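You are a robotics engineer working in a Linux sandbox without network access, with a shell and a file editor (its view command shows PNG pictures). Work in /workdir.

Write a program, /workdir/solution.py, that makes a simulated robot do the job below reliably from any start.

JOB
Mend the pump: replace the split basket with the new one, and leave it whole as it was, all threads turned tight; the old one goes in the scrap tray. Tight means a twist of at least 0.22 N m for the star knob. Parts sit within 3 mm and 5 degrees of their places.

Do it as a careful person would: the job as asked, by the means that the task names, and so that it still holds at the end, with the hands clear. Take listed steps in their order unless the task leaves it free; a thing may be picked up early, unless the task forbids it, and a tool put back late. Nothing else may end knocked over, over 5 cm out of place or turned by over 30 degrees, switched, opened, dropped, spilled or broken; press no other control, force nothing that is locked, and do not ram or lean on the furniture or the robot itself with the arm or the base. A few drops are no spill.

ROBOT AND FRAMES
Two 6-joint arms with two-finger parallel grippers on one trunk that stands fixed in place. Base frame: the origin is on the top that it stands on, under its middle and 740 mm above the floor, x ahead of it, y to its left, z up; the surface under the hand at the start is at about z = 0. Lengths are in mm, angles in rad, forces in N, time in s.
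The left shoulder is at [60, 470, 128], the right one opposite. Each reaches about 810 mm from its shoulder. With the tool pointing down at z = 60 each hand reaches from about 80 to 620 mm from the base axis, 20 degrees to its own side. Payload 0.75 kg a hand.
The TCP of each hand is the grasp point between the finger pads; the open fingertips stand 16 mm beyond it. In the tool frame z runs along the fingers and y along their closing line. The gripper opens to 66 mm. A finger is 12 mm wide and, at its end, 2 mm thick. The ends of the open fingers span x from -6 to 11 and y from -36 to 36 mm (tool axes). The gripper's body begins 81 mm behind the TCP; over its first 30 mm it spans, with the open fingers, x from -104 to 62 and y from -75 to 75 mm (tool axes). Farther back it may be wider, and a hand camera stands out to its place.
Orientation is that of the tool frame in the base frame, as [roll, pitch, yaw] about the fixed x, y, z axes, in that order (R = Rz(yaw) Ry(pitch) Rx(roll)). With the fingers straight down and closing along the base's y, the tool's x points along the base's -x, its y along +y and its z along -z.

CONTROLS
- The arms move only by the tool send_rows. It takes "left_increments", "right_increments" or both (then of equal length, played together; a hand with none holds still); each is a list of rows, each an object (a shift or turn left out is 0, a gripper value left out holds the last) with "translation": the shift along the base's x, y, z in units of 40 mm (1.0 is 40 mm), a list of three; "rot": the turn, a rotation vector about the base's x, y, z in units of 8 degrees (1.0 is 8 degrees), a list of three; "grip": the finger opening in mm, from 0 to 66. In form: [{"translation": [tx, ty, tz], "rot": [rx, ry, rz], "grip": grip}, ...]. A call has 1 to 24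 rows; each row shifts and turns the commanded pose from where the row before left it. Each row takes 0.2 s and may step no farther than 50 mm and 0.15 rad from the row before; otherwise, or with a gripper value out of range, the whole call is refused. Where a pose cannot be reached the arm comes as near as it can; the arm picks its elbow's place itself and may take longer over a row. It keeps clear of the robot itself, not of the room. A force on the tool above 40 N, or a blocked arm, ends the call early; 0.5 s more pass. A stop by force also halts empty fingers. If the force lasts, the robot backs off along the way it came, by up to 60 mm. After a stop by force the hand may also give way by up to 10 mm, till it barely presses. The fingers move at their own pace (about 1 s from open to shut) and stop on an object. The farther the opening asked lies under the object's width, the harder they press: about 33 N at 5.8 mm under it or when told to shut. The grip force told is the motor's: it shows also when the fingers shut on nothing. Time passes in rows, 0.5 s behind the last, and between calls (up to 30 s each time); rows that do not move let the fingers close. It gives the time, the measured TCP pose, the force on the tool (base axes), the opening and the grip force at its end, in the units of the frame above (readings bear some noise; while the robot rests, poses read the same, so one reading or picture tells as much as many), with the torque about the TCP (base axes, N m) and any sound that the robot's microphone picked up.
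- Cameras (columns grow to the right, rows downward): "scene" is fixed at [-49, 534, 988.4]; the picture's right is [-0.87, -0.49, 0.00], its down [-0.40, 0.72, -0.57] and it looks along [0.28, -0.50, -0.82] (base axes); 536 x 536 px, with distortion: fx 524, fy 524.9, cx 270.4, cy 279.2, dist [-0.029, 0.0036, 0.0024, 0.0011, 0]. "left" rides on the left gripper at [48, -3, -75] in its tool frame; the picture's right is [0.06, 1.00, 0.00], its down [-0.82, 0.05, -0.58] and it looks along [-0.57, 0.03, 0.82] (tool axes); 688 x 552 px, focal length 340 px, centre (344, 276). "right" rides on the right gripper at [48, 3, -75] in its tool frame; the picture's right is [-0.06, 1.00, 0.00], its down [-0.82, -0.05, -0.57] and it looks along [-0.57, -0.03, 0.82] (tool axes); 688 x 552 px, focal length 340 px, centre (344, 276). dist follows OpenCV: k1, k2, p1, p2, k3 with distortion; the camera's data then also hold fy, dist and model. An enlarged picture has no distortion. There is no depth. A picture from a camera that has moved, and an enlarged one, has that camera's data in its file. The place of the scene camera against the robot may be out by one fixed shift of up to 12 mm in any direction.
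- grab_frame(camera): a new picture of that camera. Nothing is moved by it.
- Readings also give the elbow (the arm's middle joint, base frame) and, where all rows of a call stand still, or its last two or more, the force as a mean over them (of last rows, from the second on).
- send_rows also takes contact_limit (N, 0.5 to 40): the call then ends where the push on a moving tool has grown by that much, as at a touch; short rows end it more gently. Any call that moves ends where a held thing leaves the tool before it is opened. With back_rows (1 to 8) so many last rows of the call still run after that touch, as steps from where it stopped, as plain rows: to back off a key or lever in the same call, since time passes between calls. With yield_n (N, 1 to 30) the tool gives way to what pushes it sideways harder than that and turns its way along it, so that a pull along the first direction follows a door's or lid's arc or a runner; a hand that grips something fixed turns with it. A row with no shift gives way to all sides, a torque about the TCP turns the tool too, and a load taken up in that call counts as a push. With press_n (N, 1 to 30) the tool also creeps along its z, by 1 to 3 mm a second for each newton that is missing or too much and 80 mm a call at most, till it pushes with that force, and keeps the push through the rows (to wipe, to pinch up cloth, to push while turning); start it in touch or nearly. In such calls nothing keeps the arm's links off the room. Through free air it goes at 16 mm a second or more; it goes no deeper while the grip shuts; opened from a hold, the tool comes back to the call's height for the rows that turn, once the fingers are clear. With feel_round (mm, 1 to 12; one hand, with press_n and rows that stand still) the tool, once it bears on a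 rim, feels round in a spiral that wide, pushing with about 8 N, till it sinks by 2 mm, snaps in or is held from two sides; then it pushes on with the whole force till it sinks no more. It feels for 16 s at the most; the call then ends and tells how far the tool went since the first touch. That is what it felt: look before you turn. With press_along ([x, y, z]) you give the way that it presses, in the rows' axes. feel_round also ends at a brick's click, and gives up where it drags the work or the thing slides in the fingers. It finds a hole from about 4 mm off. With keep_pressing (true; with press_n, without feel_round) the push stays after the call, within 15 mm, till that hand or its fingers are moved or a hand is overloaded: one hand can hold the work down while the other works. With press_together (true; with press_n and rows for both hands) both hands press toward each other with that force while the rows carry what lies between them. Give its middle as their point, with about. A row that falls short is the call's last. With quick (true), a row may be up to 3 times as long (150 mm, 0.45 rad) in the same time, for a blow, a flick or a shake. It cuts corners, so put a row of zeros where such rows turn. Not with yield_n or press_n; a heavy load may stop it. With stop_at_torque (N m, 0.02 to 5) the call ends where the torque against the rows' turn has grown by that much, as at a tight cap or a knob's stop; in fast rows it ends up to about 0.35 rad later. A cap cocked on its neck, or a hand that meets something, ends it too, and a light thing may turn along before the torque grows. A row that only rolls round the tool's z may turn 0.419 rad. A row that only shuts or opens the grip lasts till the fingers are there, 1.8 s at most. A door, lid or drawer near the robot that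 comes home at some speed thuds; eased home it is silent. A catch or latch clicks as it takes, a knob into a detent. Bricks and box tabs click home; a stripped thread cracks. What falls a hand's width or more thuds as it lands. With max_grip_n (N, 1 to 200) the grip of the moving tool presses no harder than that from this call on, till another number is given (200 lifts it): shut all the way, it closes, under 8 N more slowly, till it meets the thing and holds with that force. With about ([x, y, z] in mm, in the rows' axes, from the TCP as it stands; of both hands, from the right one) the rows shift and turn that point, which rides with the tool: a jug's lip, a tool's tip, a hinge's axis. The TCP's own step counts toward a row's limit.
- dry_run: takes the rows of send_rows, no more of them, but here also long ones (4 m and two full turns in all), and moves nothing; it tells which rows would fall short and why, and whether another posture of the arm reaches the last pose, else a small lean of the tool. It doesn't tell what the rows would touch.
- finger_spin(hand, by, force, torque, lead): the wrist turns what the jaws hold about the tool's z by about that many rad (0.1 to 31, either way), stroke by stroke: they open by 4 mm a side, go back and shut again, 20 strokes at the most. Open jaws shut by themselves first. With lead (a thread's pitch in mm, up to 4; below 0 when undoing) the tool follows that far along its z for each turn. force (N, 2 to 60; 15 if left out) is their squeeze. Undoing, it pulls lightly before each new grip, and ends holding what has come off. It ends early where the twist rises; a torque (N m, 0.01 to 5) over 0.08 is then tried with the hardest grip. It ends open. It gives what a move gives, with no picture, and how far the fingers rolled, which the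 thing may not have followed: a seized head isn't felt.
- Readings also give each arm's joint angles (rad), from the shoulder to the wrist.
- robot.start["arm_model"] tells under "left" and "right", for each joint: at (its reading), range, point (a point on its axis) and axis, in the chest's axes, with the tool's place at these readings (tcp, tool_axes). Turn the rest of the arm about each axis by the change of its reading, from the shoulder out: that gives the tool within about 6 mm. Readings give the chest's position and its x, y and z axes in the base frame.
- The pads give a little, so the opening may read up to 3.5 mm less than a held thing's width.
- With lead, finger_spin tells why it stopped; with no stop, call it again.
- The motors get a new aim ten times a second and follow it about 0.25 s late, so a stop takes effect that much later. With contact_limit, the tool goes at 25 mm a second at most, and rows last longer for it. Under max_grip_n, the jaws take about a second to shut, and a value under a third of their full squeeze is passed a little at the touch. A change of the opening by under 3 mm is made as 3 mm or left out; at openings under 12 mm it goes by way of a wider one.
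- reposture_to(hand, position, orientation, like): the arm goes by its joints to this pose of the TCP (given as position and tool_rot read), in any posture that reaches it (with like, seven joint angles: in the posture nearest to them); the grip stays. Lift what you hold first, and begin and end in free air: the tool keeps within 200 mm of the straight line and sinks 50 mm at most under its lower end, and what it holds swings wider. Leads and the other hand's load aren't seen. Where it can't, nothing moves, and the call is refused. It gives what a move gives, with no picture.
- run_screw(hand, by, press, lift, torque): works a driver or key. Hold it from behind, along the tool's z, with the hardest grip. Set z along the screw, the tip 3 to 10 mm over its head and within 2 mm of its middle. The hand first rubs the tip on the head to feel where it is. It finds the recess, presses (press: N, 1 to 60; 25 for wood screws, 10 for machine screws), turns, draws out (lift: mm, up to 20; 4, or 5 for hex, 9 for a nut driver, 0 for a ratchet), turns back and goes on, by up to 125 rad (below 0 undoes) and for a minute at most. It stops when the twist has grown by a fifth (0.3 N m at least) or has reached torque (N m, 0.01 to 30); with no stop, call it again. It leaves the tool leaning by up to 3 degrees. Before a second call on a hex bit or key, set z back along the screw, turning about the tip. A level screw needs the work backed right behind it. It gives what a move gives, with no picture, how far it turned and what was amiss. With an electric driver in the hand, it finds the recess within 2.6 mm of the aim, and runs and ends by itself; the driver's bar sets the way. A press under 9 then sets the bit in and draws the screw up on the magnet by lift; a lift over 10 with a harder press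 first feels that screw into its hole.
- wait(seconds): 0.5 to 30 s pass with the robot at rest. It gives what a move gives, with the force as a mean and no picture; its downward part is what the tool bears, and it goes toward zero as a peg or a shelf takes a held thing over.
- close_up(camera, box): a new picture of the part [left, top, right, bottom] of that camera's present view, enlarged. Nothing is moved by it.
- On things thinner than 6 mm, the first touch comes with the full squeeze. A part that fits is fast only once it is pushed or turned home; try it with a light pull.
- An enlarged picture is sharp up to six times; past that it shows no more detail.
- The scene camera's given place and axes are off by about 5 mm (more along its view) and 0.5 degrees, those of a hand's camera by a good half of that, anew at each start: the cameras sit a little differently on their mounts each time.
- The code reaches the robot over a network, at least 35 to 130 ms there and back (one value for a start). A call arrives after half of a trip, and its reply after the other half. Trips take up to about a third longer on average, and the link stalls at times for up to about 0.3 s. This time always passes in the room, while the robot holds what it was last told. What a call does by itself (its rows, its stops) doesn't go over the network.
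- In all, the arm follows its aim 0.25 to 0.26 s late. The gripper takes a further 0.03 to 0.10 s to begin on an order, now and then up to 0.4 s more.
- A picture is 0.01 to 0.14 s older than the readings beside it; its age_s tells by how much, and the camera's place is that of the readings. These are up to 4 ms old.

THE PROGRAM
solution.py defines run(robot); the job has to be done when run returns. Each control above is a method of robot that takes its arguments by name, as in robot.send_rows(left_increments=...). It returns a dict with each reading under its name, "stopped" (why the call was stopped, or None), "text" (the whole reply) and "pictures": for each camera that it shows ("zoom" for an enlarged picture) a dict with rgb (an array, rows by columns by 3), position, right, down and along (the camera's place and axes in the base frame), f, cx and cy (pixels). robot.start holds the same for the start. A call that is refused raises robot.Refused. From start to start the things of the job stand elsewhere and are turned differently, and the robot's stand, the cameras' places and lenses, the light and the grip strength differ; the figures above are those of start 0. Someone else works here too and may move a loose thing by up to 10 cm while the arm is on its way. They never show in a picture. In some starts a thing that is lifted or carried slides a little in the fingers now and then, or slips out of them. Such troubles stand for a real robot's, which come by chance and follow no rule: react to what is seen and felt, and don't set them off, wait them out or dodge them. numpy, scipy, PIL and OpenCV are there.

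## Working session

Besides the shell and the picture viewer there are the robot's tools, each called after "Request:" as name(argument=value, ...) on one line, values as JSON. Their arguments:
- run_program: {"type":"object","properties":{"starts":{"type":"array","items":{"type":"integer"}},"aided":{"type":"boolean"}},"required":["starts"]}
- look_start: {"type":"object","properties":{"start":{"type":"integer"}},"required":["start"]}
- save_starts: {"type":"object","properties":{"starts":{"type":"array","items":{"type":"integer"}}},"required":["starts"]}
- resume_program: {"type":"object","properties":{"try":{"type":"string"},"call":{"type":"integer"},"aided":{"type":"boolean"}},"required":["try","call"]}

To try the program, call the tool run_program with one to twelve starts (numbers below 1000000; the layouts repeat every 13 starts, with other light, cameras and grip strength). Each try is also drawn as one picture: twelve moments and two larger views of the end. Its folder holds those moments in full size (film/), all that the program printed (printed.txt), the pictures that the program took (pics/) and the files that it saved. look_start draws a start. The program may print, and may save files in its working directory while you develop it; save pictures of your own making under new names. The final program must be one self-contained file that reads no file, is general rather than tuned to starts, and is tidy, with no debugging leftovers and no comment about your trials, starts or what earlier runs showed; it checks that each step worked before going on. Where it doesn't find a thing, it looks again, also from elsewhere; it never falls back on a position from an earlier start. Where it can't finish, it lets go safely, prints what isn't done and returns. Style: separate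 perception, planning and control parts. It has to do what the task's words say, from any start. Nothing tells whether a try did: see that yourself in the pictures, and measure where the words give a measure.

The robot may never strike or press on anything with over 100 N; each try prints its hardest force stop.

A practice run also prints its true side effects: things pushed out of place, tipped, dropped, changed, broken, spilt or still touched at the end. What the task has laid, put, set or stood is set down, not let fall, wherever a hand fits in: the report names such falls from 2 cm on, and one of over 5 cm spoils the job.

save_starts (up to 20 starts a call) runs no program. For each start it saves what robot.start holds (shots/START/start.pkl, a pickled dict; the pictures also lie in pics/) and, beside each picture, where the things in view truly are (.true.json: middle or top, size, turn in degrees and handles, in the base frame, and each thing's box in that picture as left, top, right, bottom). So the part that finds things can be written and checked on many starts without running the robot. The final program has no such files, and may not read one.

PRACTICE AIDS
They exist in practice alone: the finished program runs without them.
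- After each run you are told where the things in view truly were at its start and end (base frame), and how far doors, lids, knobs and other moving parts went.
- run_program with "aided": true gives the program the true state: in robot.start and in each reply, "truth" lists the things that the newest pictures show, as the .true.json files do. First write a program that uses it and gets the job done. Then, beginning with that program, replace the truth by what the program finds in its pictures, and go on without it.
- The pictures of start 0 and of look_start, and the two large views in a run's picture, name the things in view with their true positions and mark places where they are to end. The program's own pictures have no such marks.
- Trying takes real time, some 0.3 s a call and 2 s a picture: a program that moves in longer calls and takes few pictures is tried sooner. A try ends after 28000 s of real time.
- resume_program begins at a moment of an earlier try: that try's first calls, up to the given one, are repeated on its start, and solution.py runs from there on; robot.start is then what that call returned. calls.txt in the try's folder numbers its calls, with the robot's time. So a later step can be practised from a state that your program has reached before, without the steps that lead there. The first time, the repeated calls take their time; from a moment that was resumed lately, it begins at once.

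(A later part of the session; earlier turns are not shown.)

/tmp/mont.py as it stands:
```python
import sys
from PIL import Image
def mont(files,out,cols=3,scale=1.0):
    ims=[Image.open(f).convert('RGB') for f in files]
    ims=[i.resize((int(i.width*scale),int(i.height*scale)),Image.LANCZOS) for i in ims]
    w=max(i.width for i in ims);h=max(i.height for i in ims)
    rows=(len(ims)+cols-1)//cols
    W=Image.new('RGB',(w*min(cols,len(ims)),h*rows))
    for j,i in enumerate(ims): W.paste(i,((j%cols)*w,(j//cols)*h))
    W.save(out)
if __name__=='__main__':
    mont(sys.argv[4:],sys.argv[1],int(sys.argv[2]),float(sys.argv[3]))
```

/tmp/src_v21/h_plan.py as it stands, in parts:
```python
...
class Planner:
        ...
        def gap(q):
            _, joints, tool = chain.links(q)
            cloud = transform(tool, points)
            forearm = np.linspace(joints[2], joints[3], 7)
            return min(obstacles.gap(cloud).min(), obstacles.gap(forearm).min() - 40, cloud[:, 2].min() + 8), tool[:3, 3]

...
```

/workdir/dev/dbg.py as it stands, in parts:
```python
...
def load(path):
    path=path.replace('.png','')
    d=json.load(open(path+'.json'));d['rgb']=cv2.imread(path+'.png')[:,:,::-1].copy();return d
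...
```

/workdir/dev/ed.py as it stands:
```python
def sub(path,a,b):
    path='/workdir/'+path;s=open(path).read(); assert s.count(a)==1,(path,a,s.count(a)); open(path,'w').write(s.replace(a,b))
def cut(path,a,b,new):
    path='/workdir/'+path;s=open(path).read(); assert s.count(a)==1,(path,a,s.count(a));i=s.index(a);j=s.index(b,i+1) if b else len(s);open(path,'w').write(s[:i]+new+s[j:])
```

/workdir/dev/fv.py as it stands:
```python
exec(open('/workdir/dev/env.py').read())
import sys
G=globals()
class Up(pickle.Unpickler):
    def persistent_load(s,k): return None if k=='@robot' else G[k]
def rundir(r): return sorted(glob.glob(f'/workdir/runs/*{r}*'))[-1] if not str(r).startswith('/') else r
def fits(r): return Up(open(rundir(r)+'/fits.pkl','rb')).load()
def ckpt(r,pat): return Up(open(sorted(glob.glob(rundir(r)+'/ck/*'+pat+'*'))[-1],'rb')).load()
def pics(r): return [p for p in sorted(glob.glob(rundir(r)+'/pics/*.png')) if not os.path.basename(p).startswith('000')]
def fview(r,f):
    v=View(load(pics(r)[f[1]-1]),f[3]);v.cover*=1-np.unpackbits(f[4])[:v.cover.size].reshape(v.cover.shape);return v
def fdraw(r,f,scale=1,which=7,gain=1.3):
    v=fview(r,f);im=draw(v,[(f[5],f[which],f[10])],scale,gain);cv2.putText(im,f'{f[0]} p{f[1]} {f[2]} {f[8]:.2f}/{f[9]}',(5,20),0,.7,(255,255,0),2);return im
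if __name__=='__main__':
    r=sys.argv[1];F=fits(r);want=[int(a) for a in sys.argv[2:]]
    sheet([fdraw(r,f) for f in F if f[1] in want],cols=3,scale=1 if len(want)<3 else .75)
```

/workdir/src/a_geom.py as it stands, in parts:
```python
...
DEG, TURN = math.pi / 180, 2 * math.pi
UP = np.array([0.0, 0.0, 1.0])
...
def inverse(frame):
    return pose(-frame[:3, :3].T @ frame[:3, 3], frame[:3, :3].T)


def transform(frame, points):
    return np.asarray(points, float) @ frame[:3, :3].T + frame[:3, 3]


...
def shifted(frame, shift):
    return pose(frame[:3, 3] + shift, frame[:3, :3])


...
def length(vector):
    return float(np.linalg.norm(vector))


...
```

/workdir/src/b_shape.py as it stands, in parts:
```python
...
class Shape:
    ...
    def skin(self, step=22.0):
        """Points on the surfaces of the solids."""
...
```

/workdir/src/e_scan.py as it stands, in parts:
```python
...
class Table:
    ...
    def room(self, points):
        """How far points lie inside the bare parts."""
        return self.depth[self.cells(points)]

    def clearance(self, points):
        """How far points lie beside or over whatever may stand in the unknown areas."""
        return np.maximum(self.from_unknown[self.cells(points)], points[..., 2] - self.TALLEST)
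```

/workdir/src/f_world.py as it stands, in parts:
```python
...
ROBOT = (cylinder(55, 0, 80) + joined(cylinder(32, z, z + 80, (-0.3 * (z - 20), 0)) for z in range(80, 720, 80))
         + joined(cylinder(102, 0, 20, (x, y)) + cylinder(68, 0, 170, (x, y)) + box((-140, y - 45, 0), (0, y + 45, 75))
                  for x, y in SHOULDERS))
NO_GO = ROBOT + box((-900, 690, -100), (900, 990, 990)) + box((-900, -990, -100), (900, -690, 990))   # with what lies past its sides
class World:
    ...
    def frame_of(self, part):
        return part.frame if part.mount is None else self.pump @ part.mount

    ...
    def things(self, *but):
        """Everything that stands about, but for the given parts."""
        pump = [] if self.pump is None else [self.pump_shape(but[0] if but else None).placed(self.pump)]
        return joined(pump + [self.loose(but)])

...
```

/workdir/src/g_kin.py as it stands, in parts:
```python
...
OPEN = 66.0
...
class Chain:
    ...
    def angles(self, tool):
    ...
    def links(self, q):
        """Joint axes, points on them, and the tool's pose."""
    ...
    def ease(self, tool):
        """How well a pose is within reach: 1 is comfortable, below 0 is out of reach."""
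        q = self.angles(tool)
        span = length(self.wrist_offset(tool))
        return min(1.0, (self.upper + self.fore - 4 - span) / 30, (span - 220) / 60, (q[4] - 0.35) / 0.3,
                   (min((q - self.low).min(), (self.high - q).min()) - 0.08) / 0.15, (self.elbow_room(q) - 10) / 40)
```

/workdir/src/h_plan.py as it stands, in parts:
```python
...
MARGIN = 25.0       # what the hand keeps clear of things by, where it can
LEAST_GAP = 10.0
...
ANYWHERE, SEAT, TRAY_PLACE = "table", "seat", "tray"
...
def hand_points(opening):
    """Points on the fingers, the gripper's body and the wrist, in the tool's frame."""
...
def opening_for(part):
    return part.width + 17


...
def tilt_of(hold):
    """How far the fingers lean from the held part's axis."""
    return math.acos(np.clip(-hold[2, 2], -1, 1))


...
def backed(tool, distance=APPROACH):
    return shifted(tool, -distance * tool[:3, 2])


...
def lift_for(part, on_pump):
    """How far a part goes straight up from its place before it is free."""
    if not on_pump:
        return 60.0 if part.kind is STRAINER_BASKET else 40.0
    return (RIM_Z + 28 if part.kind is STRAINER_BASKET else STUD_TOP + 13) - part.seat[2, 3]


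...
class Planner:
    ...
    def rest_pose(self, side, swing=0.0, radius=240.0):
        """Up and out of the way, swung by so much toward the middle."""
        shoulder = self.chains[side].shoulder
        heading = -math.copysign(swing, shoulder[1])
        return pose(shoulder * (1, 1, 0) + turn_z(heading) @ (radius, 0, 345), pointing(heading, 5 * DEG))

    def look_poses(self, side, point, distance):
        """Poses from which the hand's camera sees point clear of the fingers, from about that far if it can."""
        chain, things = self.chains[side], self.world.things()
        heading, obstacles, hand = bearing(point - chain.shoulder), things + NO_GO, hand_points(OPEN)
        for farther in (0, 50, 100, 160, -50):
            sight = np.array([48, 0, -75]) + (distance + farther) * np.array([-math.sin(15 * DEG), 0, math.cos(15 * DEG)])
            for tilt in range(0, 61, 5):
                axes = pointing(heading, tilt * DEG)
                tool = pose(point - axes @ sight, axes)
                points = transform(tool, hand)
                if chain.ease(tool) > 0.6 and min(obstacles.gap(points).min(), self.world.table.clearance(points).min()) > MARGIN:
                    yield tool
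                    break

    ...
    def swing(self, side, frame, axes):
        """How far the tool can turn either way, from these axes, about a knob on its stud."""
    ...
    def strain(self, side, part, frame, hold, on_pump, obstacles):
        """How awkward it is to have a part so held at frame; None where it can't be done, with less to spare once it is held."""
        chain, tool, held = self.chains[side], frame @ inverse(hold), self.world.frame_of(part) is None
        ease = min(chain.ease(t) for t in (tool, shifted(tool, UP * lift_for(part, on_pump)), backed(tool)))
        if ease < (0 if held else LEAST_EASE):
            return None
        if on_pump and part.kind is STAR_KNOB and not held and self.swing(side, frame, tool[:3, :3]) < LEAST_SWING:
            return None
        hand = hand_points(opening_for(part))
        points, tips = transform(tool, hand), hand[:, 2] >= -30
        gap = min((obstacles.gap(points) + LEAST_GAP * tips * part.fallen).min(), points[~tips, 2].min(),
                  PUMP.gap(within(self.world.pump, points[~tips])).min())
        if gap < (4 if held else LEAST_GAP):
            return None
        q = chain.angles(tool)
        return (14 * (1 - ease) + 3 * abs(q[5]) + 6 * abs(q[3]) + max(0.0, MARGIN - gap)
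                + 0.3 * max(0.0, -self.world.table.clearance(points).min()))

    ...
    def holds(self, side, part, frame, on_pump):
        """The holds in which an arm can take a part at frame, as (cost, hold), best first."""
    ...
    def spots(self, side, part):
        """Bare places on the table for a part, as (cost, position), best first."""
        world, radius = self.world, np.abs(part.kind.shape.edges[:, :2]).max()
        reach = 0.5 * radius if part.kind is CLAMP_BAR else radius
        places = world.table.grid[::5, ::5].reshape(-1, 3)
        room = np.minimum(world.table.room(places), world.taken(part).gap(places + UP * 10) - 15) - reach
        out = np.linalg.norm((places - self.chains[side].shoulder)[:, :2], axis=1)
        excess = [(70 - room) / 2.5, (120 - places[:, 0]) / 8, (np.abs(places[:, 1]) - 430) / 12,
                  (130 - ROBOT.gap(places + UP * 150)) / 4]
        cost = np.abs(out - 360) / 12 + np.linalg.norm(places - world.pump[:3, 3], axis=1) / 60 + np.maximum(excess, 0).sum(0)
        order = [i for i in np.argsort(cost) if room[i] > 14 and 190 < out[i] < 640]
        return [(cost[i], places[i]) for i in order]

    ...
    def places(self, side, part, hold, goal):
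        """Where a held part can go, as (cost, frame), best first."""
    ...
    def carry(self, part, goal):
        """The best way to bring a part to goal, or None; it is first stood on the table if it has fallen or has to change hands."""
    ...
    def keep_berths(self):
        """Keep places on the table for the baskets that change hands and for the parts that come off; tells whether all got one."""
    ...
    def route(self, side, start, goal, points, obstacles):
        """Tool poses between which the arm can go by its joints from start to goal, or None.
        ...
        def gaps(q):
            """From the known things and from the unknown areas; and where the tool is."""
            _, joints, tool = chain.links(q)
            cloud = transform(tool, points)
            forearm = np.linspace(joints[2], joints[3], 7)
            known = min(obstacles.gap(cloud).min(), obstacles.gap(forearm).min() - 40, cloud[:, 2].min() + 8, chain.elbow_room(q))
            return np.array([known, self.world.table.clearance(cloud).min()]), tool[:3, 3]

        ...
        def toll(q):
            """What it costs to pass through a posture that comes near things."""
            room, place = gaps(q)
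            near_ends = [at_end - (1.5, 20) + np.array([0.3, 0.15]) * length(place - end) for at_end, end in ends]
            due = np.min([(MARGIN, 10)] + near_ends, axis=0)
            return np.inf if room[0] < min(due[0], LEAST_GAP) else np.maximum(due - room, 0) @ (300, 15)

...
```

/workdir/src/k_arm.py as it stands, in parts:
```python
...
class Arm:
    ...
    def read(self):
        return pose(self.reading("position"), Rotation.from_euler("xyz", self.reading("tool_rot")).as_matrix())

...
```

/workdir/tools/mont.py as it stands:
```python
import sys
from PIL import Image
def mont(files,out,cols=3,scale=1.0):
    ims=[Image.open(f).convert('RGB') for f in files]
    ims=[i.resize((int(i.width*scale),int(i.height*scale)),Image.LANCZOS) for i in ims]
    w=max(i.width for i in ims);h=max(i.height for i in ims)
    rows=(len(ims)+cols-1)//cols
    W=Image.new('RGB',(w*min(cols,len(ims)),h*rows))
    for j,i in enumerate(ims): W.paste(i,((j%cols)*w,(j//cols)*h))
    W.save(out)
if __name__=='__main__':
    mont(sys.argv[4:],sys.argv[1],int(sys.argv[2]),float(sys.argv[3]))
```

View /tmp/m.png

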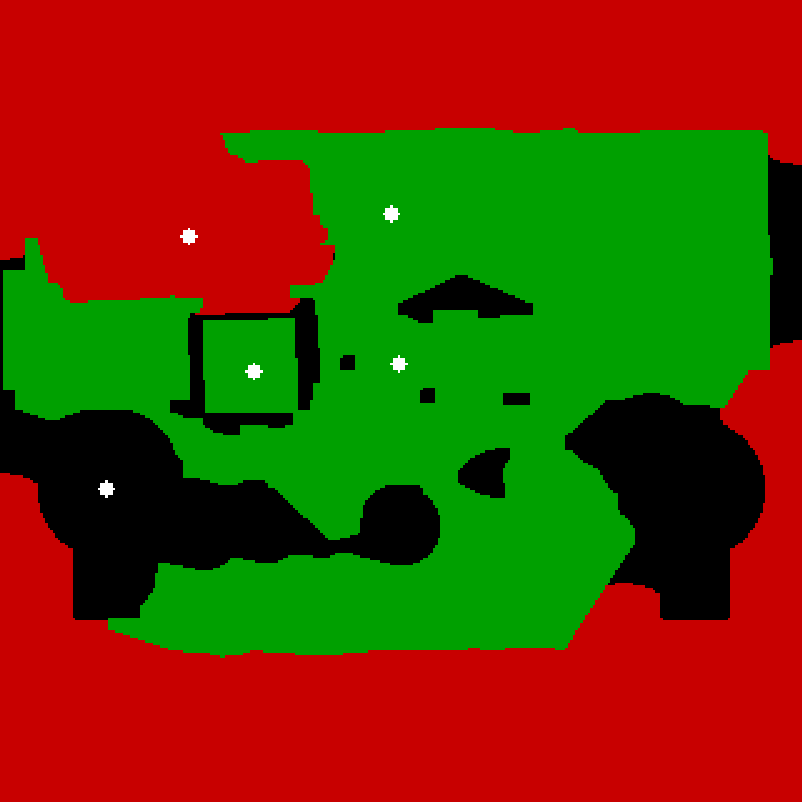

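View /workdir/runs/031_start110/film.png

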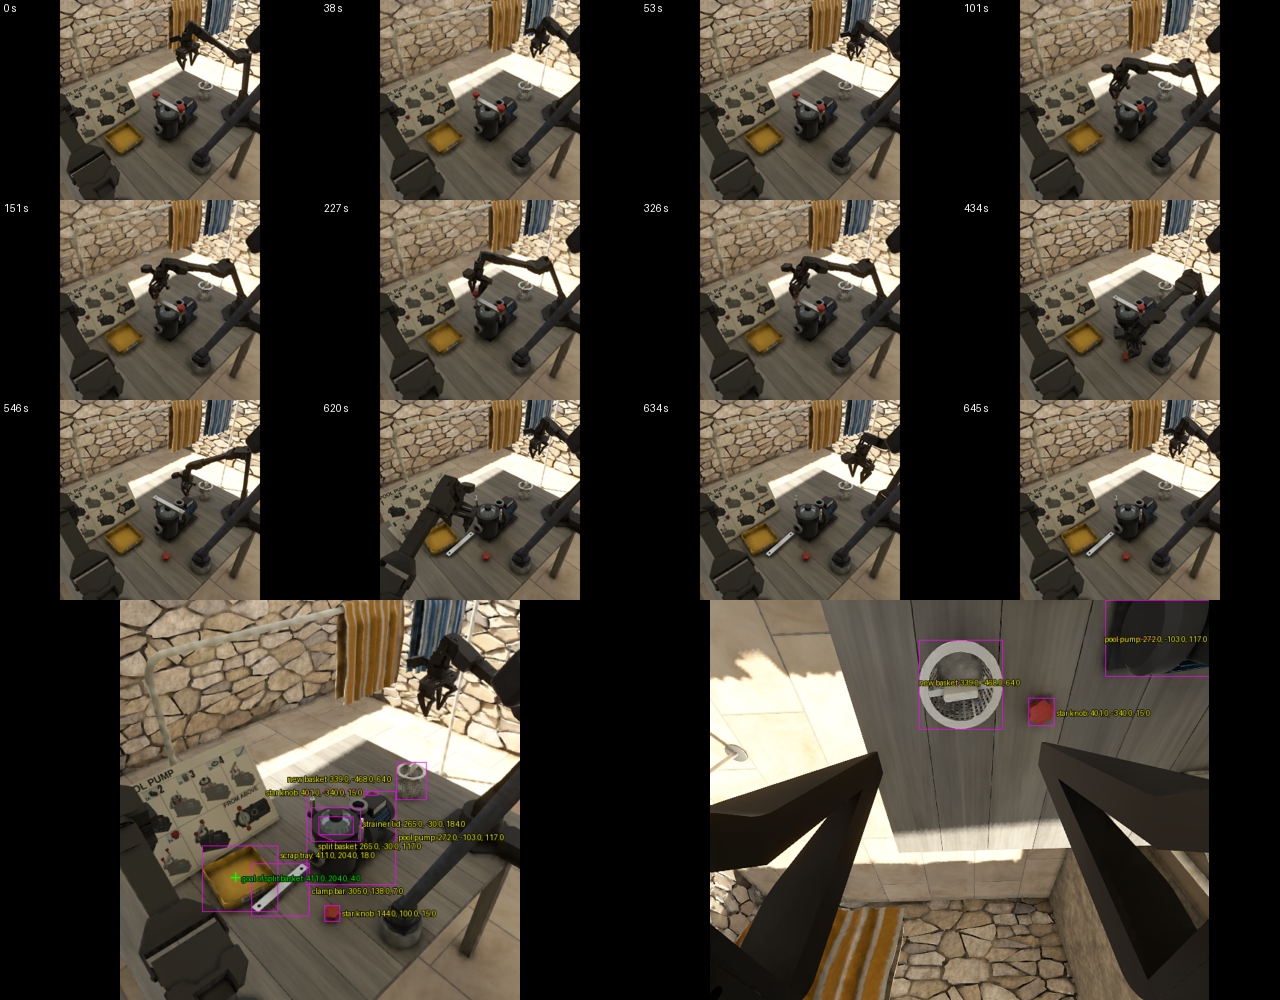

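```bash
cd /workdir; sed -n '205,250p' runs/031_start110/calls.txt | cut -c1-150; ls runs/031_start110/pics | grep png | tail -22 | tr '\n' ' '
```

```text
205 564.0 s grab_frame
206 570.8 s send_rows
207 571.6 s send_rows
208 571.8 s grab_frame
209 573.1 s send_rows
210 576.5 s send_rows
211 576.6 s grab_frame
212 579.2 s send_rows
213 580.9 s send_rows
214 582.1 s send_rows
215 583.8 s send_rows
216 585.7 s send_rows
217 587.7 s send_rows
218 589.4 s send_rows
219 589.5 s grab_frame
220 592.7 s send_rows
221 593.5 s send_rows
222 594.5 s reposture_to
223 596.1 s send_rows
224 597.5 s send_rows
225 598.8 s send_rows
226 602.2 s send_rows
227 602.4 s grab_frame
228 611.1 s send_rows
229 614.8 s send_rows
230 614.9 s grab_frame
231 616.0 s grab_frame
232 620.1 s send_rows
233 620.3 s grab_frame
234 620.5 s grab_frame
235 624.4 s send_rows
236 624.6 s grab_frame
237 624.8 s grab_frame
238 628.7 s send_rows
239 628.9 s grab_frame
240 629.0 s grab_frame
241 634.1 s send_rows
242 634.3 s grab_frame
243 634.4 s grab_frame
244 638.2 s send_rows
245 638.4 s grab_frame
246 638.6 s grab_frame
247 642.3 s send_rows
248 642.5 s grab_frame
249 642.6 s grab_frame
250 644.8 s send_rows
229_scene.png 230_right.png 241_right.png 242_scene.png 245_right.png 248_right.png 256_right.png 265_right.png 268_left.png 269_scene.png 271_scene.png 272_left.png 274_scene.png 275_left.png 277_scene.png 278_left.png 280_scene.png 281_right.png 283_scene.png 284_right.png 286_scene.png 287_right.png 
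```

```bash
cd /workdir && P=runs/031_start110/pics; python3 tools/mont.py /tmp/m.png 3 0.7 $P/230_right.png $P/241_right.png $P/242_scene.png $P/245_right.png $P/248_right.png $P/256_right.png $P/265_right.png $P/268_left.png $P/269_scene.png; sed -n '186,205p' runs/031_start110/calls.txt | tr '\n' ';'
```

```text
186 532.0 s send_rows;187 534.9 s send_rows;188 536.2 s send_rows;189 536.4 s grab_frame;190 545.2 s send_rows;191 546.2 s send_rows;192 546.4 s grab_frame;193 546.7 s grab_frame;194 549.0 s send_rows;195 550.7 s send_rows;196 552.1 s send_rows;197 553.8 s send_rows;198 555.5 s send_rows;199 557.1 s send_rows;200 559.0 s send_rows;201 560.4 s send_rows;202 561.5 s send_rows;203 563.6 s send_rows;204 563.7 s grab_frame;205 564.0 s grab_frame;
```

View /tmp/m.png

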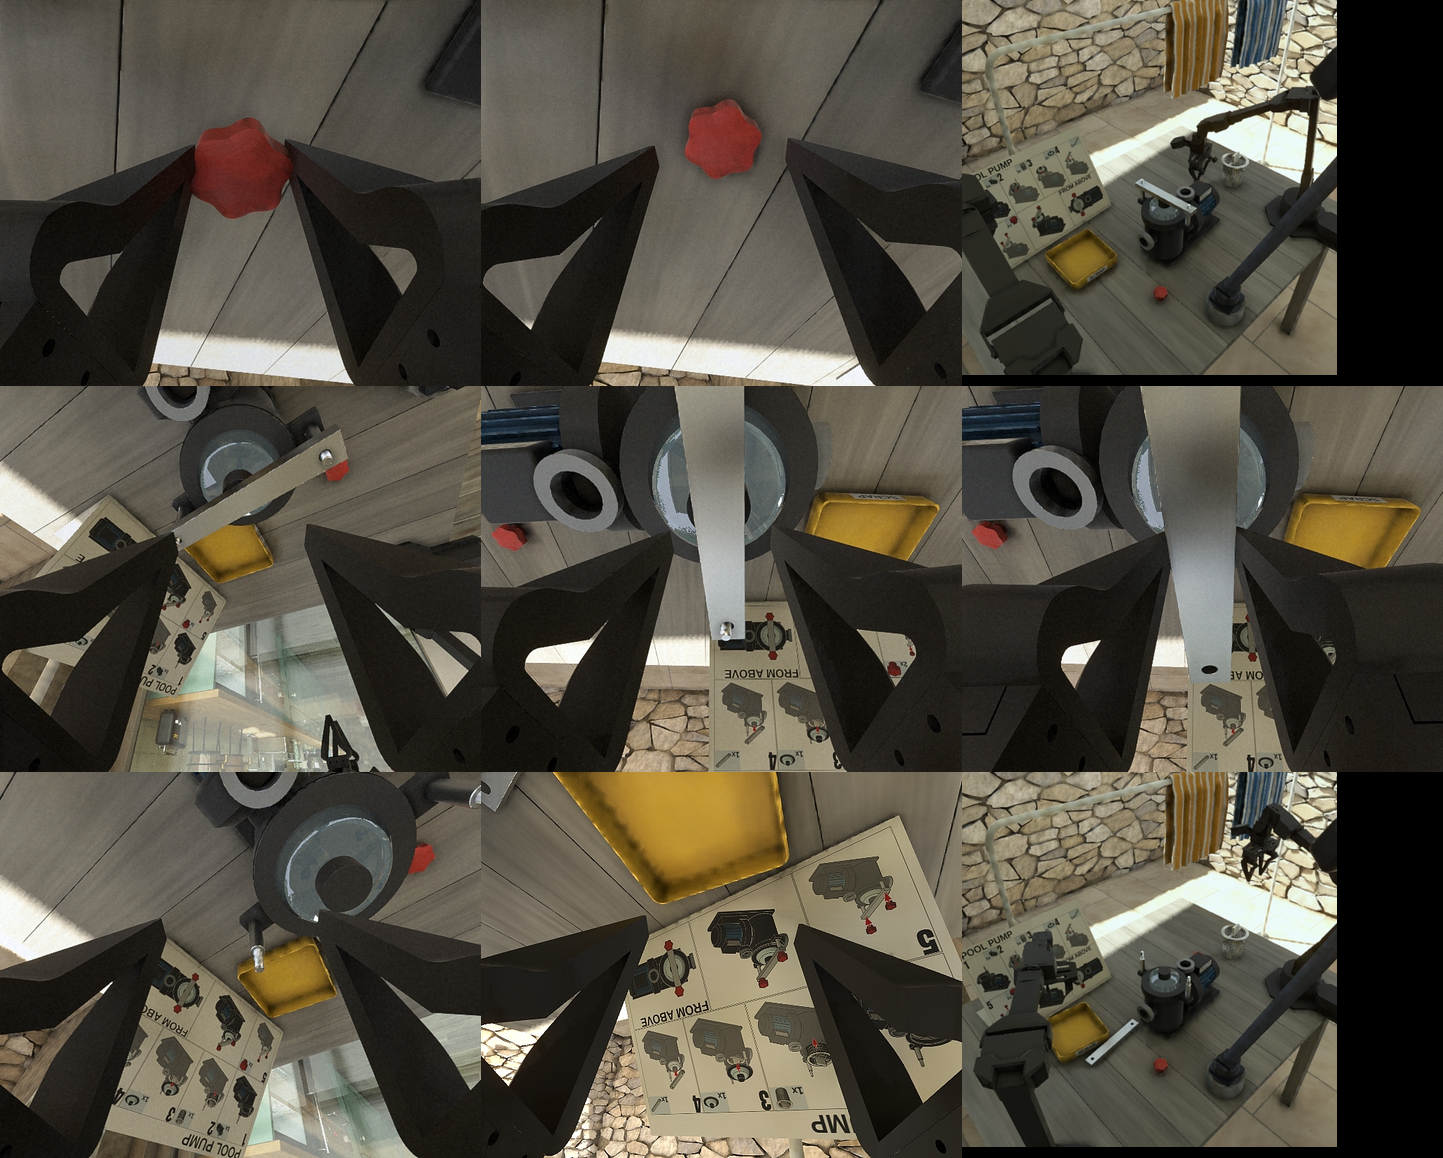

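```bash
cd /workdir && cat dev/ps3.py | head -40; cat dev/inject.py; cat dev/env.py; for r in 030_start103 027_start63 027_start58; do echo $r; grep -n "!!" runs/$r/notes.txt | grep -v "send a held" | head -5; grep "REPLY" runs/$r/notes.txt | grep -v "torque grew" | cut -c1-220 | head -8; done
```

```text
exec(open('/workdir/dev/fv.py').read().split("if __name__")[0])
import time
rng=np.random.default_rng(0)
for r in sys.argv[2:]:
    n,J=Up(open(sorted(glob.glob(rundir(r)+'/ck/*star_knob_table*'))[0],'rb')).load();W,P=J.world,J.planner;out=[];t0=time.time()
    for trial in range(6):
        part,lean={'b':(W.new,82),'k':(W.knobs[0],57),'K':(W.knobs[0],90)}[sys.argv[1]]
        home=(part.berth if part.frame is None else part.frame);keep=part.frame,part.mount;part.mount=part.frame=None
        for _ in range(200):
            f=upright(*(home[:2,3]+rng.normal(0,60,2)),0,rng.uniform(0,TURN))@part.kind.resting(lean)
            sk=transform(f,part.kind.shape.skin())
            if (W.things()+ROBOT).gap(sk).min()>5 and W.table.clearance(sk).min()>0: break
        part.frame=f;c=P.carry(part,SEAT)
        if c is None: out.append('NONE(%.0f,%.0f y%.0f gap%.0f)'%(*f[:2,3],yaw_of(f)/DEG,(W.things(part)+ROBOT).gap(sk).min()))
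        else:
            tool=f@inverse(c.hold);ch=P.chains[c.side];part.frame=None
            dst=P.places(c.side,part,c.hold,ANYWHERE)[0][1];pts=np.vstack([hand_points(40.),transform(c.hold,part.kind.shape.skin())])
            rt=P.route(c.side,shifted(tool,UP*lift_for(part,False)),shifted(dst@inverse(c.hold),UP*lift_for(part,False)),pts,W.things()+NO_GO)
            part.frame=f;r0=P.route(c.side,P.rest_pose(c.side),backed(tool),hand_points(opening_for(part)),W.things()+NO_GO)
            out.append('%s l%.0f t%.0f/%.0f c%.0f r%s%s'%(c.side[0],lean_of(dst)/DEG,math.degrees(math.acos(-c.hold[2,2]))*np.sign(-c.hold[0,2]),math.degrees(math.acos(-tool[2,2])),c.cost,len(r0) if r0 else 'X',len(rt) if rt else 'X'))
        part.frame,part.mount=keep
    print(int(r.split('start')[1])%13,' | '.join(out),'%.0fs'%(time.time()-t0),flush=True)
# dev only: lets a carried part go at a random moment
DROP=dict(when=lambda part:True,armed=False,rng=np.random.default_rng())
_hover=Hand.hover
def hover(s,places,on_pump):
    DROP['armed']=DROP['when'](s.part);DROP['name']=s.part.name
    try: return _hover(s,places,on_pump)
    finally: DROP['armed']=False
Hand.hover=hover
_send=Arm.send
def send(s,steps,grip=None,**o):
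    if not DROP['armed'] or len(steps)<4: return _send(s,steps,grip,**o)
    DROP['armed']=False
    k=int(DROP["rng"].integers(1,min(len(steps)-2,9)))
    rows=[{"translation":[float(v) for v in x[:3]/40],"rot":[float(v) for v in x[3:]/(8*DEG)]} for x in steps[:k+4]]
    rows[k]['grip']=min(66.,s.opening+20)
    at=s.aim[:3,3]+sum(x[:3] for x in steps[:k+1]);note('DROP',DROP['name'],'row',k,'of',len(steps),'at',at,'v',steps[k][:3]*5)
    for f in range(0,len(rows),24): s.reply=s.robot.send_rows(**{f"{s.side}_increments":rows[f:f+24]})
    s.aim=None;s.grip(0)
    raise Mishap('the held thing left the tool')
Arm.send=send
import glob
for _f in sorted(glob.glob('/workdir/src/*.py'))+['/workdir/dev/dbg.py','/workdir/dev/bundle.py']:
    exec(compile(open(_f).read(),_f,'exec'))
030_start103
140: 124        !! Mishap send stopped in row 9 (left hand): the held thing left the tool; the commanded pose is now the measured one
322: 278       !! Mishap send stopped in row 11 (left hand): the held thing left the tool; the commanded pose is now the measured one
519: 409       !! Mishap send stopped in row 9 (left hand): the held thing left the tool; the commanded pose is now the measured one
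619: 492       !! Mishap send stopped in row 9 (left hand): the held thing left the tool; the commanded pose is now the measured one
 124           REPLY send_rows ['stopped in row 9 (left hand): the held thing left the tool; the commanded pose is now the measured one']
 278          REPLY send_rows ['stopped in row 11 (left hand): the held thing left the tool; the commanded pose is now the measured one']
 409          REPLY send_rows ['stopped in row 9 (left hand): the held thing left the tool; the commanded pose is now the measured one']
 492          REPLY send_rows ['stopped in row 9 (left hand): the held thing left the tool; the commanded pose is now the measured one']
027_start63
142: 127        !! Mishap send stopped in row 10 (left hand): the held thing left the tool; the commanded pose is now the measured one
228: 216       !! Mishap send stopped in row 13 (right hand): the arm was blocked (upper arm on something outside); the commanded pose is now the measured one
233: 220       !! Mishap send stopped in row 5 (right hand): the arm was blocked (upper arm on something outside); the commanded pose is now the measured one
236: 222       !! Mishap send stopped in row 3 (right hand): the arm was blocked (upper arm on something outside); the commanded pose is now the measured one
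303: 259       !! Mishap send stopped in row 13 (right hand): the arm was blocked (upper arm on something outside); the commanded pose is now the measured one
 127           REPLY send_rows ['stopped in row 10 (left hand): the held thing left the tool; the commanded pose is now the measured one']
 216          REPLY send_rows ['the right upper arm leant on something, up to 97 N', 'hardest press of base, trunk or arm so far: 90 N', 'stops so far: 1', 'stopped in row 13 (right hand): the arm was blocked (upper arm 
 217         REPLY reposture_to ['the right upper arm leant on something, up to 5 N', 'hardest press of base, trunk or arm so far: 90 N', 'stops so far: 1']
 218          REPLY send_rows ['hardest press of base, trunk or arm so far: 90 N', 'stops so far: 1']
 220          REPLY send_rows ['the right upper arm leant on something, up to 214 N', 'hardest press of base, trunk or arm so far: 211 N', 'stops so far: 2', 'stopped in row 5 (right hand): the arm was blocked (upper arm
 221         REPLY reposture_to ['the right upper arm leant on something, up to 10 N', 'hardest press of base, trunk or arm so far: 211 N', 'stops so far: 2']
 222          REPLY send_rows ['the right upper arm leant on something, up to 51 N', 'hardest press of base, trunk or arm so far: 211 N', 'stops so far: 3', 'stopped in row 3 (right hand): the arm was blocked (upper arm 
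 223          REPLY reposture_to ['the right upper arm leant on something, up to 28 N', 'hardest press of base, trunk or arm so far: 211 N', 'stops so far: 3']
027_start58
116: 129       !! Mishap look the star knob is not where it was
488: 426       !! Mishap see_closely the star knob is not where it was
521: 445       !! Mishap see_closely the star knob is not where it was
547: 458       !! Mishap see_closely the star knob is not where it was
573: 471       !! Mishap see_closely the star knob is not where it was
 128          REPLY send_rows ['heard: thud']
```

```bash
cd /workdir && cat > /tmp/clr.py <<'E'
exec(open('/workdir/dev/fv.py').read().split("if __name__")[0])
# least distance of hand and forearm from the true leaflet (as a box) and from the mapped unknown areas, over all drives
for r in sorted(glob.glob('/workdir/runs/030_start*')):
    log=pickle.load(open(r+'/log.pkl','rb'));lf=None
    for n,name,k,x in log:
        T=x.get('truth');T=T['things'] if isinstance(T,dict) else T
        for t in T or []:
            if t['name']=='leaflet' and lf is None: lf=t
    job=Up(open(sorted(glob.glob(r+'/ck/*'))[0],'rb')).load()[1];D=Up(open(r+'/drives.pkl','rb')).load()
    worst=[]
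    for d in D:
        ch=job.hands[d['side']].arm.chain;m=1e9
        for q in d['aims'][::2]:
            _,j,tool=ch.links(q);c=transform(tool,hand_points(60)[::3])
            m=min(m,job.world.table.clearance(c).min(),job.world.table.clearance(np.linspace(j[2],j[3],7)).min()-40)
        worst.append((m,d['n']))
    worst.sort();print(r[-8:],int(r.split('start')[1])%13,lf and lf['centre'],[(int(a),b) for a,b in worst[:6]],sum(a<0 for a,b in worst))
E
python3 /tmp/clr.py
```

```text
start100 9 [647.0, 344.0, 133.0] [(11, 84), (11, 85), (12, 83), (15, 82), (15, 415), (15, 86)] 0
start102 11 [-220.0, -189.0, 133.0] [(-31, 275), (-31, 277), (-28, 278), (-28, 280), (-25, 458), (-24, 80)] 50
start103 12 [650.0, 365.0, 133.0] [(-4, 482), (-4, 486), (-4, 487), (-4, 489), (-4, 490), (-4, 502)] 14
_start91 0 [529.0, 191.0, 133.0] [(8, 211), (11, 570), (12, 195), (12, 207), (12, 562), (14, 567)] 0
_start92 1 [665.0, 242.0, 133.0] [(-16, 157), (-16, 160), (-16, 161), (-16, 162), (-16, 163), (-16, 164)] 18
_start93 2 [612.0, 310.0, 133.0] [(8, 401), (8, 402), (12, 396), (12, 397), (12, 398), (12, 399)] 0
_start94 3 [644.0, 360.0, 133.0] [(26, 78), (27, 199), (27, 202), (27, 281), (27, 306), (28, 207)] 0
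_start95 4 [617.0, 316.0, 133.0] [(5, 144), (6, 523), (6, 207), (7, 210), (7, 206), (7, 209)] 0
_start96 5 [626.0, 145.0, 133.0] [(-8, 190), (-8, 194), (-8, 196), (-8, 197), (-8, 198), (-8, 199)] 17
_start97 6 [627.0, 175.0, 133.0] [(-12, 537), (-4, 194), (-4, 197), (-4, 201), (-4, 540), (-2, 205)] 14
_start98 7 [650.0, 212.0, 133.0] [(-12, 202), (-12, 205), (-8, 206), (-8, 208), (-8, 209), (-8, 210)] 16
_start99 8 [463.0, 339.0, 133.0] [(-48, 427), (-45, 125), (-45, 127), (-45, 134), (-45, 428), (-45, 138)] 17
```

```bash
cd /workdir && python3 - <<'E'
exec(open('dev/ed.py').read())
sub('src/h_plan.py','''    def look_poses(self''','''    def leeway(self, side, q, cloud):
        """How far the forearm at these joint angles, and a cloud of points, stay off the unknown areas."""
        joints, table = self.chains[side].links(q)[1], self.world.table
        return min(table.clearance(cloud).min(), table.clearance(np.linspace(joints[2], joints[3], 7)).min() - 40)

    def look_poses(self''')
sub('src/h_plan.py','''if chain.ease(tool) > 0.6 and min(obstacles.gap(points).min(), self.world.table.clearance(points).min()) > MARGIN:''',
 '''if chain.ease(tool) > 0.6 and min(obstacles.gap(points).min(), self.leeway(side, chain.angles(tool), points)) > MARGIN:''')
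sub('src/h_plan.py','''                + 0.3 * max(0.0, -self.world.table.clearance(points).min()))''','''                + max(0.0, MARGIN - self.leeway(side, q, points)))''')
sub('src/h_plan.py','''                  (130 - ROBOT.gap(places + UP * 150)) / 4]''','''                  (130 - ROBOT.gap(places + UP * 150)) / 4, (130 - world.table.clearance(places)) / 4]''')
sub('src/h_plan.py','np.array([known, self.world.table.clearance(cloud).min()])','np.array([known, self.leeway(side, q, cloud)])')
sub('src/h_plan.py','''near_ends = [at_end - (1.5, 20) + np.array([0.3, 0.15]) * length(place - end) for at_end, end in ends]
            due = np.min([(MARGIN, 10)] + near_ends, axis=0)
            return np.inf if room[0] < min(due[0], LEAST_GAP) else np.maximum(due - room, 0) @ (300, 15)''','''near_ends = [at_end - (1.5, 6) + 0.3 * length(place - end) for at_end, end in ends]
            due = np.min([(MARGIN, MARGIN)] + near_ends, axis=0)
            return np.inf if room[0] < min(due[0], LEAST_GAP) else np.maximum(due - room, 0) @ (300, 150)''')
E
cat src/g_kin.py | sed -n 1,84p; cat > dev/ps4.py <<'E'
# planner-only walk through the job: least leeway on each route
exec(open('/workdir/dev/fv.py').read().split("if __name__")[0])
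import time
def walk(r):
    n,J=Up(open(sorted(glob.glob(rundir(r)+'/ck/*star_knob_table*'))[0],'rb')).load();W,P=J.world,J.planner;t0=time.time();out=[]
    print(r,int(r.split('start')[1])%13,'berths',P.keep_berths(),end=' ')
    at={s:P.rest_pose(s) for s in P.chains}
    def go(side,goal,pts):
        rt=P.route(side,at[side],goal,pts,W.things()+NO_GO);ch=P.chains[side]
        if rt is None: at[side]=goal;return 'X'
        qs=[ch.angles(p) for p in [at[side]]+rt];at[side]=goal
        m=min(P.leeway(side,q,transform(ch.tool(q),pts)) for a,b in zip(qs,qs[1:]) for q in np.linspace(a,b,15))
        return '%d'%m if m<10 else '.'
    for part,goal in J.steps:
        for _ in range(3):
            c=P.carry(part,goal)
            if c is None: out.append('NONE');break
            f,on=W.frame_of(part),part.mount is not None;s=''
            for o in P.chains:
                if o!=c.side and length((at[o]-P.rest_pose(o))[:3,3])>1: s+='r'+go(o,P.rest_pose(o),hand_points(OPEN))+' '
            look=next(P.look_poses(c.side,f[:3,3]+UP*60,280),None)
            s+='L? ' if look is None else 'l'+go(c.side,look,hand_points(OPEN))+' '
            s+=go(c.side,backed(f@inverse(c.hold)),hand_points(opening_for(part)))
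            part.frame=part.mount=None;at[c.side]=shifted(f@inverse(c.hold),UP*lift_for(part,on))
            dst=c.relay if c.relay is not None else P.places(c.side,part,c.hold,c.goal)[0][1]
            pts=np.vstack([hand_points(part.kind.width),transform(c.hold,part.kind.shape.skin())])
            s+=' '+go(c.side,shifted(dst@inverse(c.hold),UP*lift_for(part,c.goal==SEAT)),pts)
            at[c.side]=backed(dst@inverse(c.hold))
            if c.goal==SEAT: part.mount,part.berth=part.seat,None
            else: part.frame=dst
            out.append('%s%s c%d t%d %s'%(part.name[:2] if 'st' not in part.name[:2] else part.name.split()[1][:2],c.side[0].upper(),c.cost,tilt_of(c.hold)/DEG,s))
            if c.goal==goal:break
    print('%.0fs\n   '%(time.time()-t0),' | '.join(out),flush=True)
for r in sys.argv[1:]: walk(r)
E
(python3 dev/ps4.py 030_start9{1,2,3,4,5,6} > /tmp/a.txt 2>&1 &) ; python3 dev/ps4.py 030_start9{7,8,9} 030_start10{0,2,3} 027_start62 > /tmp/b.txt 2>&1; sleep 5; cat /tmp/a.txt /tmp/b.txt
```

```text
# =============================================================================
# Planning: what an arm can reach
# =============================================================================

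DOWN = np.diag([-1.0, 1.0, -1.0])
OPEN = 66.0


def pointing(heading, tilt):
    """Tool axes with the fingers leaning from straight down toward heading, closing across it."""
    return turn_z(heading) @ turn_y(-tilt) @ DOWN


class Chain:
    """One arm's links.  Angles: waist, shoulder, elbow bend, forearm roll, wrist bend, wrist roll."""

    def __init__(self, start, side):
        model = start["arm_model"][side]
        points = np.array(model["point"]) + start["chest position"]
        tcp = np.array(model["tcp"]) + start["chest position"]
        self.shoulder = points[1]
        self.upper, self.fore, self.hand = (length(points[3] - points[1]), length(points[5] - points[3]),
                                            length(tcp - points[5]))
        used = [0, 1, 3, 4, 5, 6]
        zero = self.angles(pose(tcp, Rotation.from_matrix(np.array(model["tool_axes"]).T).as_matrix()))
        zero = (zero - np.array(model["at"])[used]) * [0, 1, 1, 0, 1, 0]
        self.low, self.high = np.array(model["range"])[used].T + zero

    def wrist_offset(self, tool):
        return tool[:3, 3] - self.hand * tool[:3, 2] - self.shoulder

    def angles(self, tool):
        offset = self.wrist_offset(tool)
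        span = min(length(offset), self.upper + self.fore - 1.2)
        bend = math.acos(max(-1.0, (span ** 2 - self.upper ** 2 - self.fore ** 2) / (2 * self.upper * self.fore)))
        shoulder = (math.atan2(math.hypot(offset[0], offset[1]), offset[2])
                    - math.atan2(self.fore * math.sin(bend), self.upper + self.fore * math.cos(bend)))
        rest = (turn_z(bearing(offset)) @ turn_y(shoulder + bend)).T @ tool[:3, :3]
        return np.array([bearing(offset), shoulder, bend, math.atan2(rest[1, 2], rest[0, 2]),
                         math.acos(np.clip(rest[2, 2], -1, 1)), math.atan2(rest[2, 1], -rest[2, 0])])

    def links(self, q):
        """Joint axes, points on them, and the tool's pose."""
        waist = turn_z(q[0])
        fore = waist @ turn_y(q[1] + q[2])
        rolled = fore @ turn_z(q[3])
        axes = rolled @ turn_y(q[4]) @ turn_z(q[5])
        elbow = self.shoulder + self.upper * (waist @ turn_y(q[1]))[:, 2]
        wrist = elbow + self.fore * fore[:, 2]
        return (np.array([UP, waist[:, 1], waist[:, 1], fore[:, 2], rolled[:, 1], axes[:, 2]]),
                np.array([self.shoulder, self.shoulder, elbow, wrist, wrist, wrist]),
                pose(wrist + self.hand * axes[:, 2], axes))

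    def tool(self, q):
        return self.links(q)[2]

    def jacobian(self, q):
        axes, points, tool = self.links(q)
        return np.vstack([np.cross(axes, tool[:3, 3] - points).T, axes.T])

    def allowed(self, q):
        """The nearest angles that are safely inside the joints' ranges."""
        return np.clip(q, np.maximum(self.low + 0.015, [-4, -4, 0.12, -4, -4, -4]), self.high - 0.015)

    def burden(self, q):
        """A measure of the torque that the arm's own weight puts on each joint."""
        axes, points, tool = self.links(q)
        masses = (points[1:4] + [points[2], points[3], tool[:3, 3]]) / 2
        levers = [(masses[first:] - point).sum(0) for first, point in zip((3, 0, 1, 2, 2, 3), points)]
        return (np.cross(levers, -UP) * axes).sum(1)

    def elbow_room(self, q):
        """How much farther the elbow may swing out beside or behind the shoulder, where a wall may stand."""
        x, y = self.upper * math.sin(q[1]) * turn_z(q[0])[:2, 0]
        return min(110 - y * np.sign(self.shoulder[1]), 160 + x)

    def ease(self, tool):
        """How well a pose is within reach: 1 is comfortable, below 0 is out of reach."""
        q = self.angles(tool)
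        span = length(self.wrist_offset(tool))
        return min(1.0, (self.upper + self.fore - 4 - span) / 30, (span - 220) / 60, (q[4] - 0.35) / 0.3,
                   (min((q - self.low).min(), (self.high - q).min()) - 0.08) / 0.15, (self.elbow_room(q) - 10) / 40)

030_start91 0 berths True 36s
    knR c42 t19 l. . . | knL c12 t1 r. l. . . | clL c27 t19 l. . . | liR c17 t19 r. l. . . | spL c25 t27 r. l. . . | neR c24 t19 r. l. . . | liR c17 t19 l. . . | clL c30 t15 r. l. . . | knR c45 t19 r. l. . . | knL c13 t4 r. l. . .
030_start92 1 berths True 32s
    knL c1 t0 l. . . | knL c14 t0 l. . . | clL c3 t0 l. . . | liL c1 t0 l. . . | spL c21 t24 l. . . | neR c97 t0 r. l. . . | neL c67 t27 r. l. . . | liL c1 t0 l. . . | clL c3 t0 l. . . | knL c6 t0 l. . . | knL c13 t0 l. . .
030_start93 2 berths True 27s
    knR c19 t6 l. . . | knR c38 t18 l. . . | clR c32 t24 l. . . | liR c18 t15 l. . . | spR c56 t19 l. . . | spL c14 t11 r. l. . . | neR c30 t19 r. l. . . | liR c18 t15 l. . . | clR c32 t24 l. . . | knR c20 t7 l. . . | knR c39 t19 l. . .
030_start94 3 berths True 24s
    knR c15 t1 l. . . | knR c2 t0 l. . . | clR c4 t0 l. . . | liR c7 t7 l. . . | spL c23 t27 r. l. . . | neR c18 t7 r. l. . . | liR c7 t7 l. . . | clR c4 t0 l. . . | knR c18 t4 l. . . | knR c0 t0 l. . .
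030_start95 4 berths True 25s
    knR c25 t7 l. . . | knR c2 t0 l. . . | clR c3 t0 l. . . | liR c5 t4 l. . . | spL c26 t27 r. l. . . | neR c19 t7 r. l. . . | liR c5 t4 l. . . | clR c3 t0 l. . . | knR c29 t7 l. . . | knR c5 t0 l. . .
030_start96 5 berths True 39s
    knR c25 t6 l. . . | knR c6 t0 l. . . | clR c9 t0 l. . . | liL c17 t19 r. l. . . | spL c22 t27 l. . . | neR c47 t11 r. l. -4 -4 | liL c20 t19 r. l. . . | clR c13 t0 r. l. . . | knR c29 t7 l. . . | knR c13 t0 l. . .
030_start97 6 berths True 30s
    knR c37 t18 l. . . | knR c12 t0 l. . . | clR c13 t4 l. . . | liR c13 t15 l. . . | spL c28 t27 r. l. . . | neR c24 t19 r. l. . . | liR c13 t15 l. . . | clR c13 t4 l. . . | knR c39 t19 l. . . | knR c18 t0 l. . .
030_start98 7 berths True 27s
    knL c33 t14 l. . . | knR c2 t0 r. l. . . | clR c4 t0 l. . . | liR c0 t0 l. . . | spL c42 t36 r. l. . . | neR c15 t0 r. l. . . | liR c0 t0 l. . . | clR c7 t0 l. . . | knL c37 t15 r. l. . . | knR c4 t0 r. l. . .
030_start99 8 berths True 33s
    knR c64 t29 l. . . | knR c19 t6 l. . . | clL c27 t15 r. l. . . | liR c26 t24 r. l. . . | spL c25 t24 r. l. . . | neR c33 t24 r. l. . . | liR c30 t24 l. . . | clL c29 t15 r. l. . . | knR c73 t32 r. l. . . | knR c20 t7 l. . .
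030_start100 9 berths True 23s
    knL c2 t0 l. . . | knL c4 t0 l. . . | clL c3 t0 l. . . | liL c1 t0 l. . . | spL c6 t0 l. . . | neR c48 t32 r. l. . . | liL c1 t0 r. l. . . | clL c3 t0 l. . . | knL c5 t0 l. . . | knL c8 t0 l. . .
030_start102 11 berths True 62s
    knL c14 t0 l. . . | knL c13 t0 l. . 6 | clL c21 t0 l3 . 4 | liL c5 t4 l4 . . | spL c50 t4 l. . . | spR c20 t0 r. l. . . | neL c71 t4 r. l. -33 -16 | liL c5 t4 l. . . | clL c39 t0 l. 4 4 | knL c22 t0 l. . . | knL c27 t0 l. 3 6
030_start103 12 berths True 24s
    knL c7 t0 l. . . | knL c34 t0 l. 5 . | clL c4 t0 l. . . | liL c2 t0 l. . . | spL c2 t0 l. . . | neR c64 t24 r. l. . . | neL c31 t24 r. l. . . | liL c4 t0 l. . . | clL c5 t0 l. . . | knL c14 t0 l. . . | knL c37 t0 l. . .
027_start62 10 berths True 22s
    knR c12 t1 l. . . | knR c0 t0 l. . . | clR c2 t0 l. . . | liR c0 t0 l. . . | spL c35 t36 r. l. . . | neR c16 t0 r. l. . . | liR c0 t0 l. . . | clR c2 t0 l. . . | knR c13 t4 l. . . | knR c0 t0 l. . .
```

```bash
cd /workdir && grep -E "plan |=====" runs/030_start99/notes.txt | uniq | cut -c1-100 | head -40; cat > /tmp/t.py <<'E'
exec(open('/workdir/dev/fv.py').read().split("if __name__")[0])
n,J=Up(open(sorted(glob.glob(rundir('030_start99')+'/ck/*star_knob_table*'))[0],'rb')).load();W,P=J.world,J.planner
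P.keep_berths()
for p in W.parts: print(p.name,None if p.berth is None else p.berth[:3,3])
k=W.knobs[0]
for side in P.chains:
    for c,h in P.holds(side,k,W.frame_of(k),True)[:2]:
        tool=W.frame_of(k)@inverse(h);q=P.chains[side].angles(tool)
        print(side,'%.0f'%c,'tilt %.0f'%(tilt_of(h)/DEG),'swing %.0f'%(P.swing(side,W.frame_of(k),tool[:3,:3])/DEG),'lee %.0f'%P.leeway(side,q,transform(tool,hand_points(55.5))),[(round(a),f[:2,3].round()) for a,f in P.places(side,k,h,ANYWHERE)[:2]])
E
python3 /tmp/t.py
```

```text
  34  ===== star knob table t 59.2 real 101
  35    plan left tilt 24 cost 51 None
  37    plan left tilt 24 cost 51 None
 135  ===== star knob table t 396.2 real 507
 136    plan right tilt 6 cost 19 None
 140    plan right tilt 6 cost 19 None
 224  ===== clamp bar table t 708.1 real 873
 225    plan left tilt 16 cost 27 None
 228    plan left tilt 16 cost 27 None
 254  ===== strainer lid table t 759.5 real 934
 255    plan right tilt 24 cost 27 None
 258    plan right tilt 24 cost 26 None
 283  ===== split basket tray t 813.1 real 1001
 284    plan left tilt 24 cost 21 None
 289    plan left tilt 20 cost 21 None
 316  ===== new basket seat t 867.4 real 1063
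 317    plan right tilt 24 cost 34 None
 322    plan right tilt 24 cost 33 None
 352  ===== strainer lid seat t 934.7 real 1147
 353    plan right tilt 24 cost 30 None
 357    plan right tilt 24 cost 30 None
 380  ===== clamp bar seat t 982.9 real 1212
 381    plan left tilt 16 cost 30 None
 386    plan left tilt 16 cost 30 None
 418  ===== star knob seat t 1046.3 real 1284
 419    plan left tilt 24 cost 53 None
 423    plan left tilt 24 cost 53 None
 547  ===== star knob seat t 1434.4 real 1707
 548    plan right tilt 8 cost 20 None
 553    plan right tilt 8 cost 20 None
star knob [ 460. -220.    0.]
star knob [ 500. -100.    0.]
clamp bar [100. 100.   0.]
strainer lid [ 400. -380.    0.]
split basket None
new basket None
scrap tray None
left 48 tilt 24 swing 45 lee 35 [(63, array([280., 440.])), (70, array([280., 460.]))]
left 52 tilt 26 swing 50 lee 33 [(63, array([280., 440.])), (70, array([280., 460.]))]
right 60 tilt 30 swing 45 lee 93 [(9, array([ 460., -220.])), (9, array([ 460., -220.]))]
right 64 tilt 32 swing 50 lee 96 [(9, array([ 460., -220.])), (10, array([ 460., -220.]))]
```

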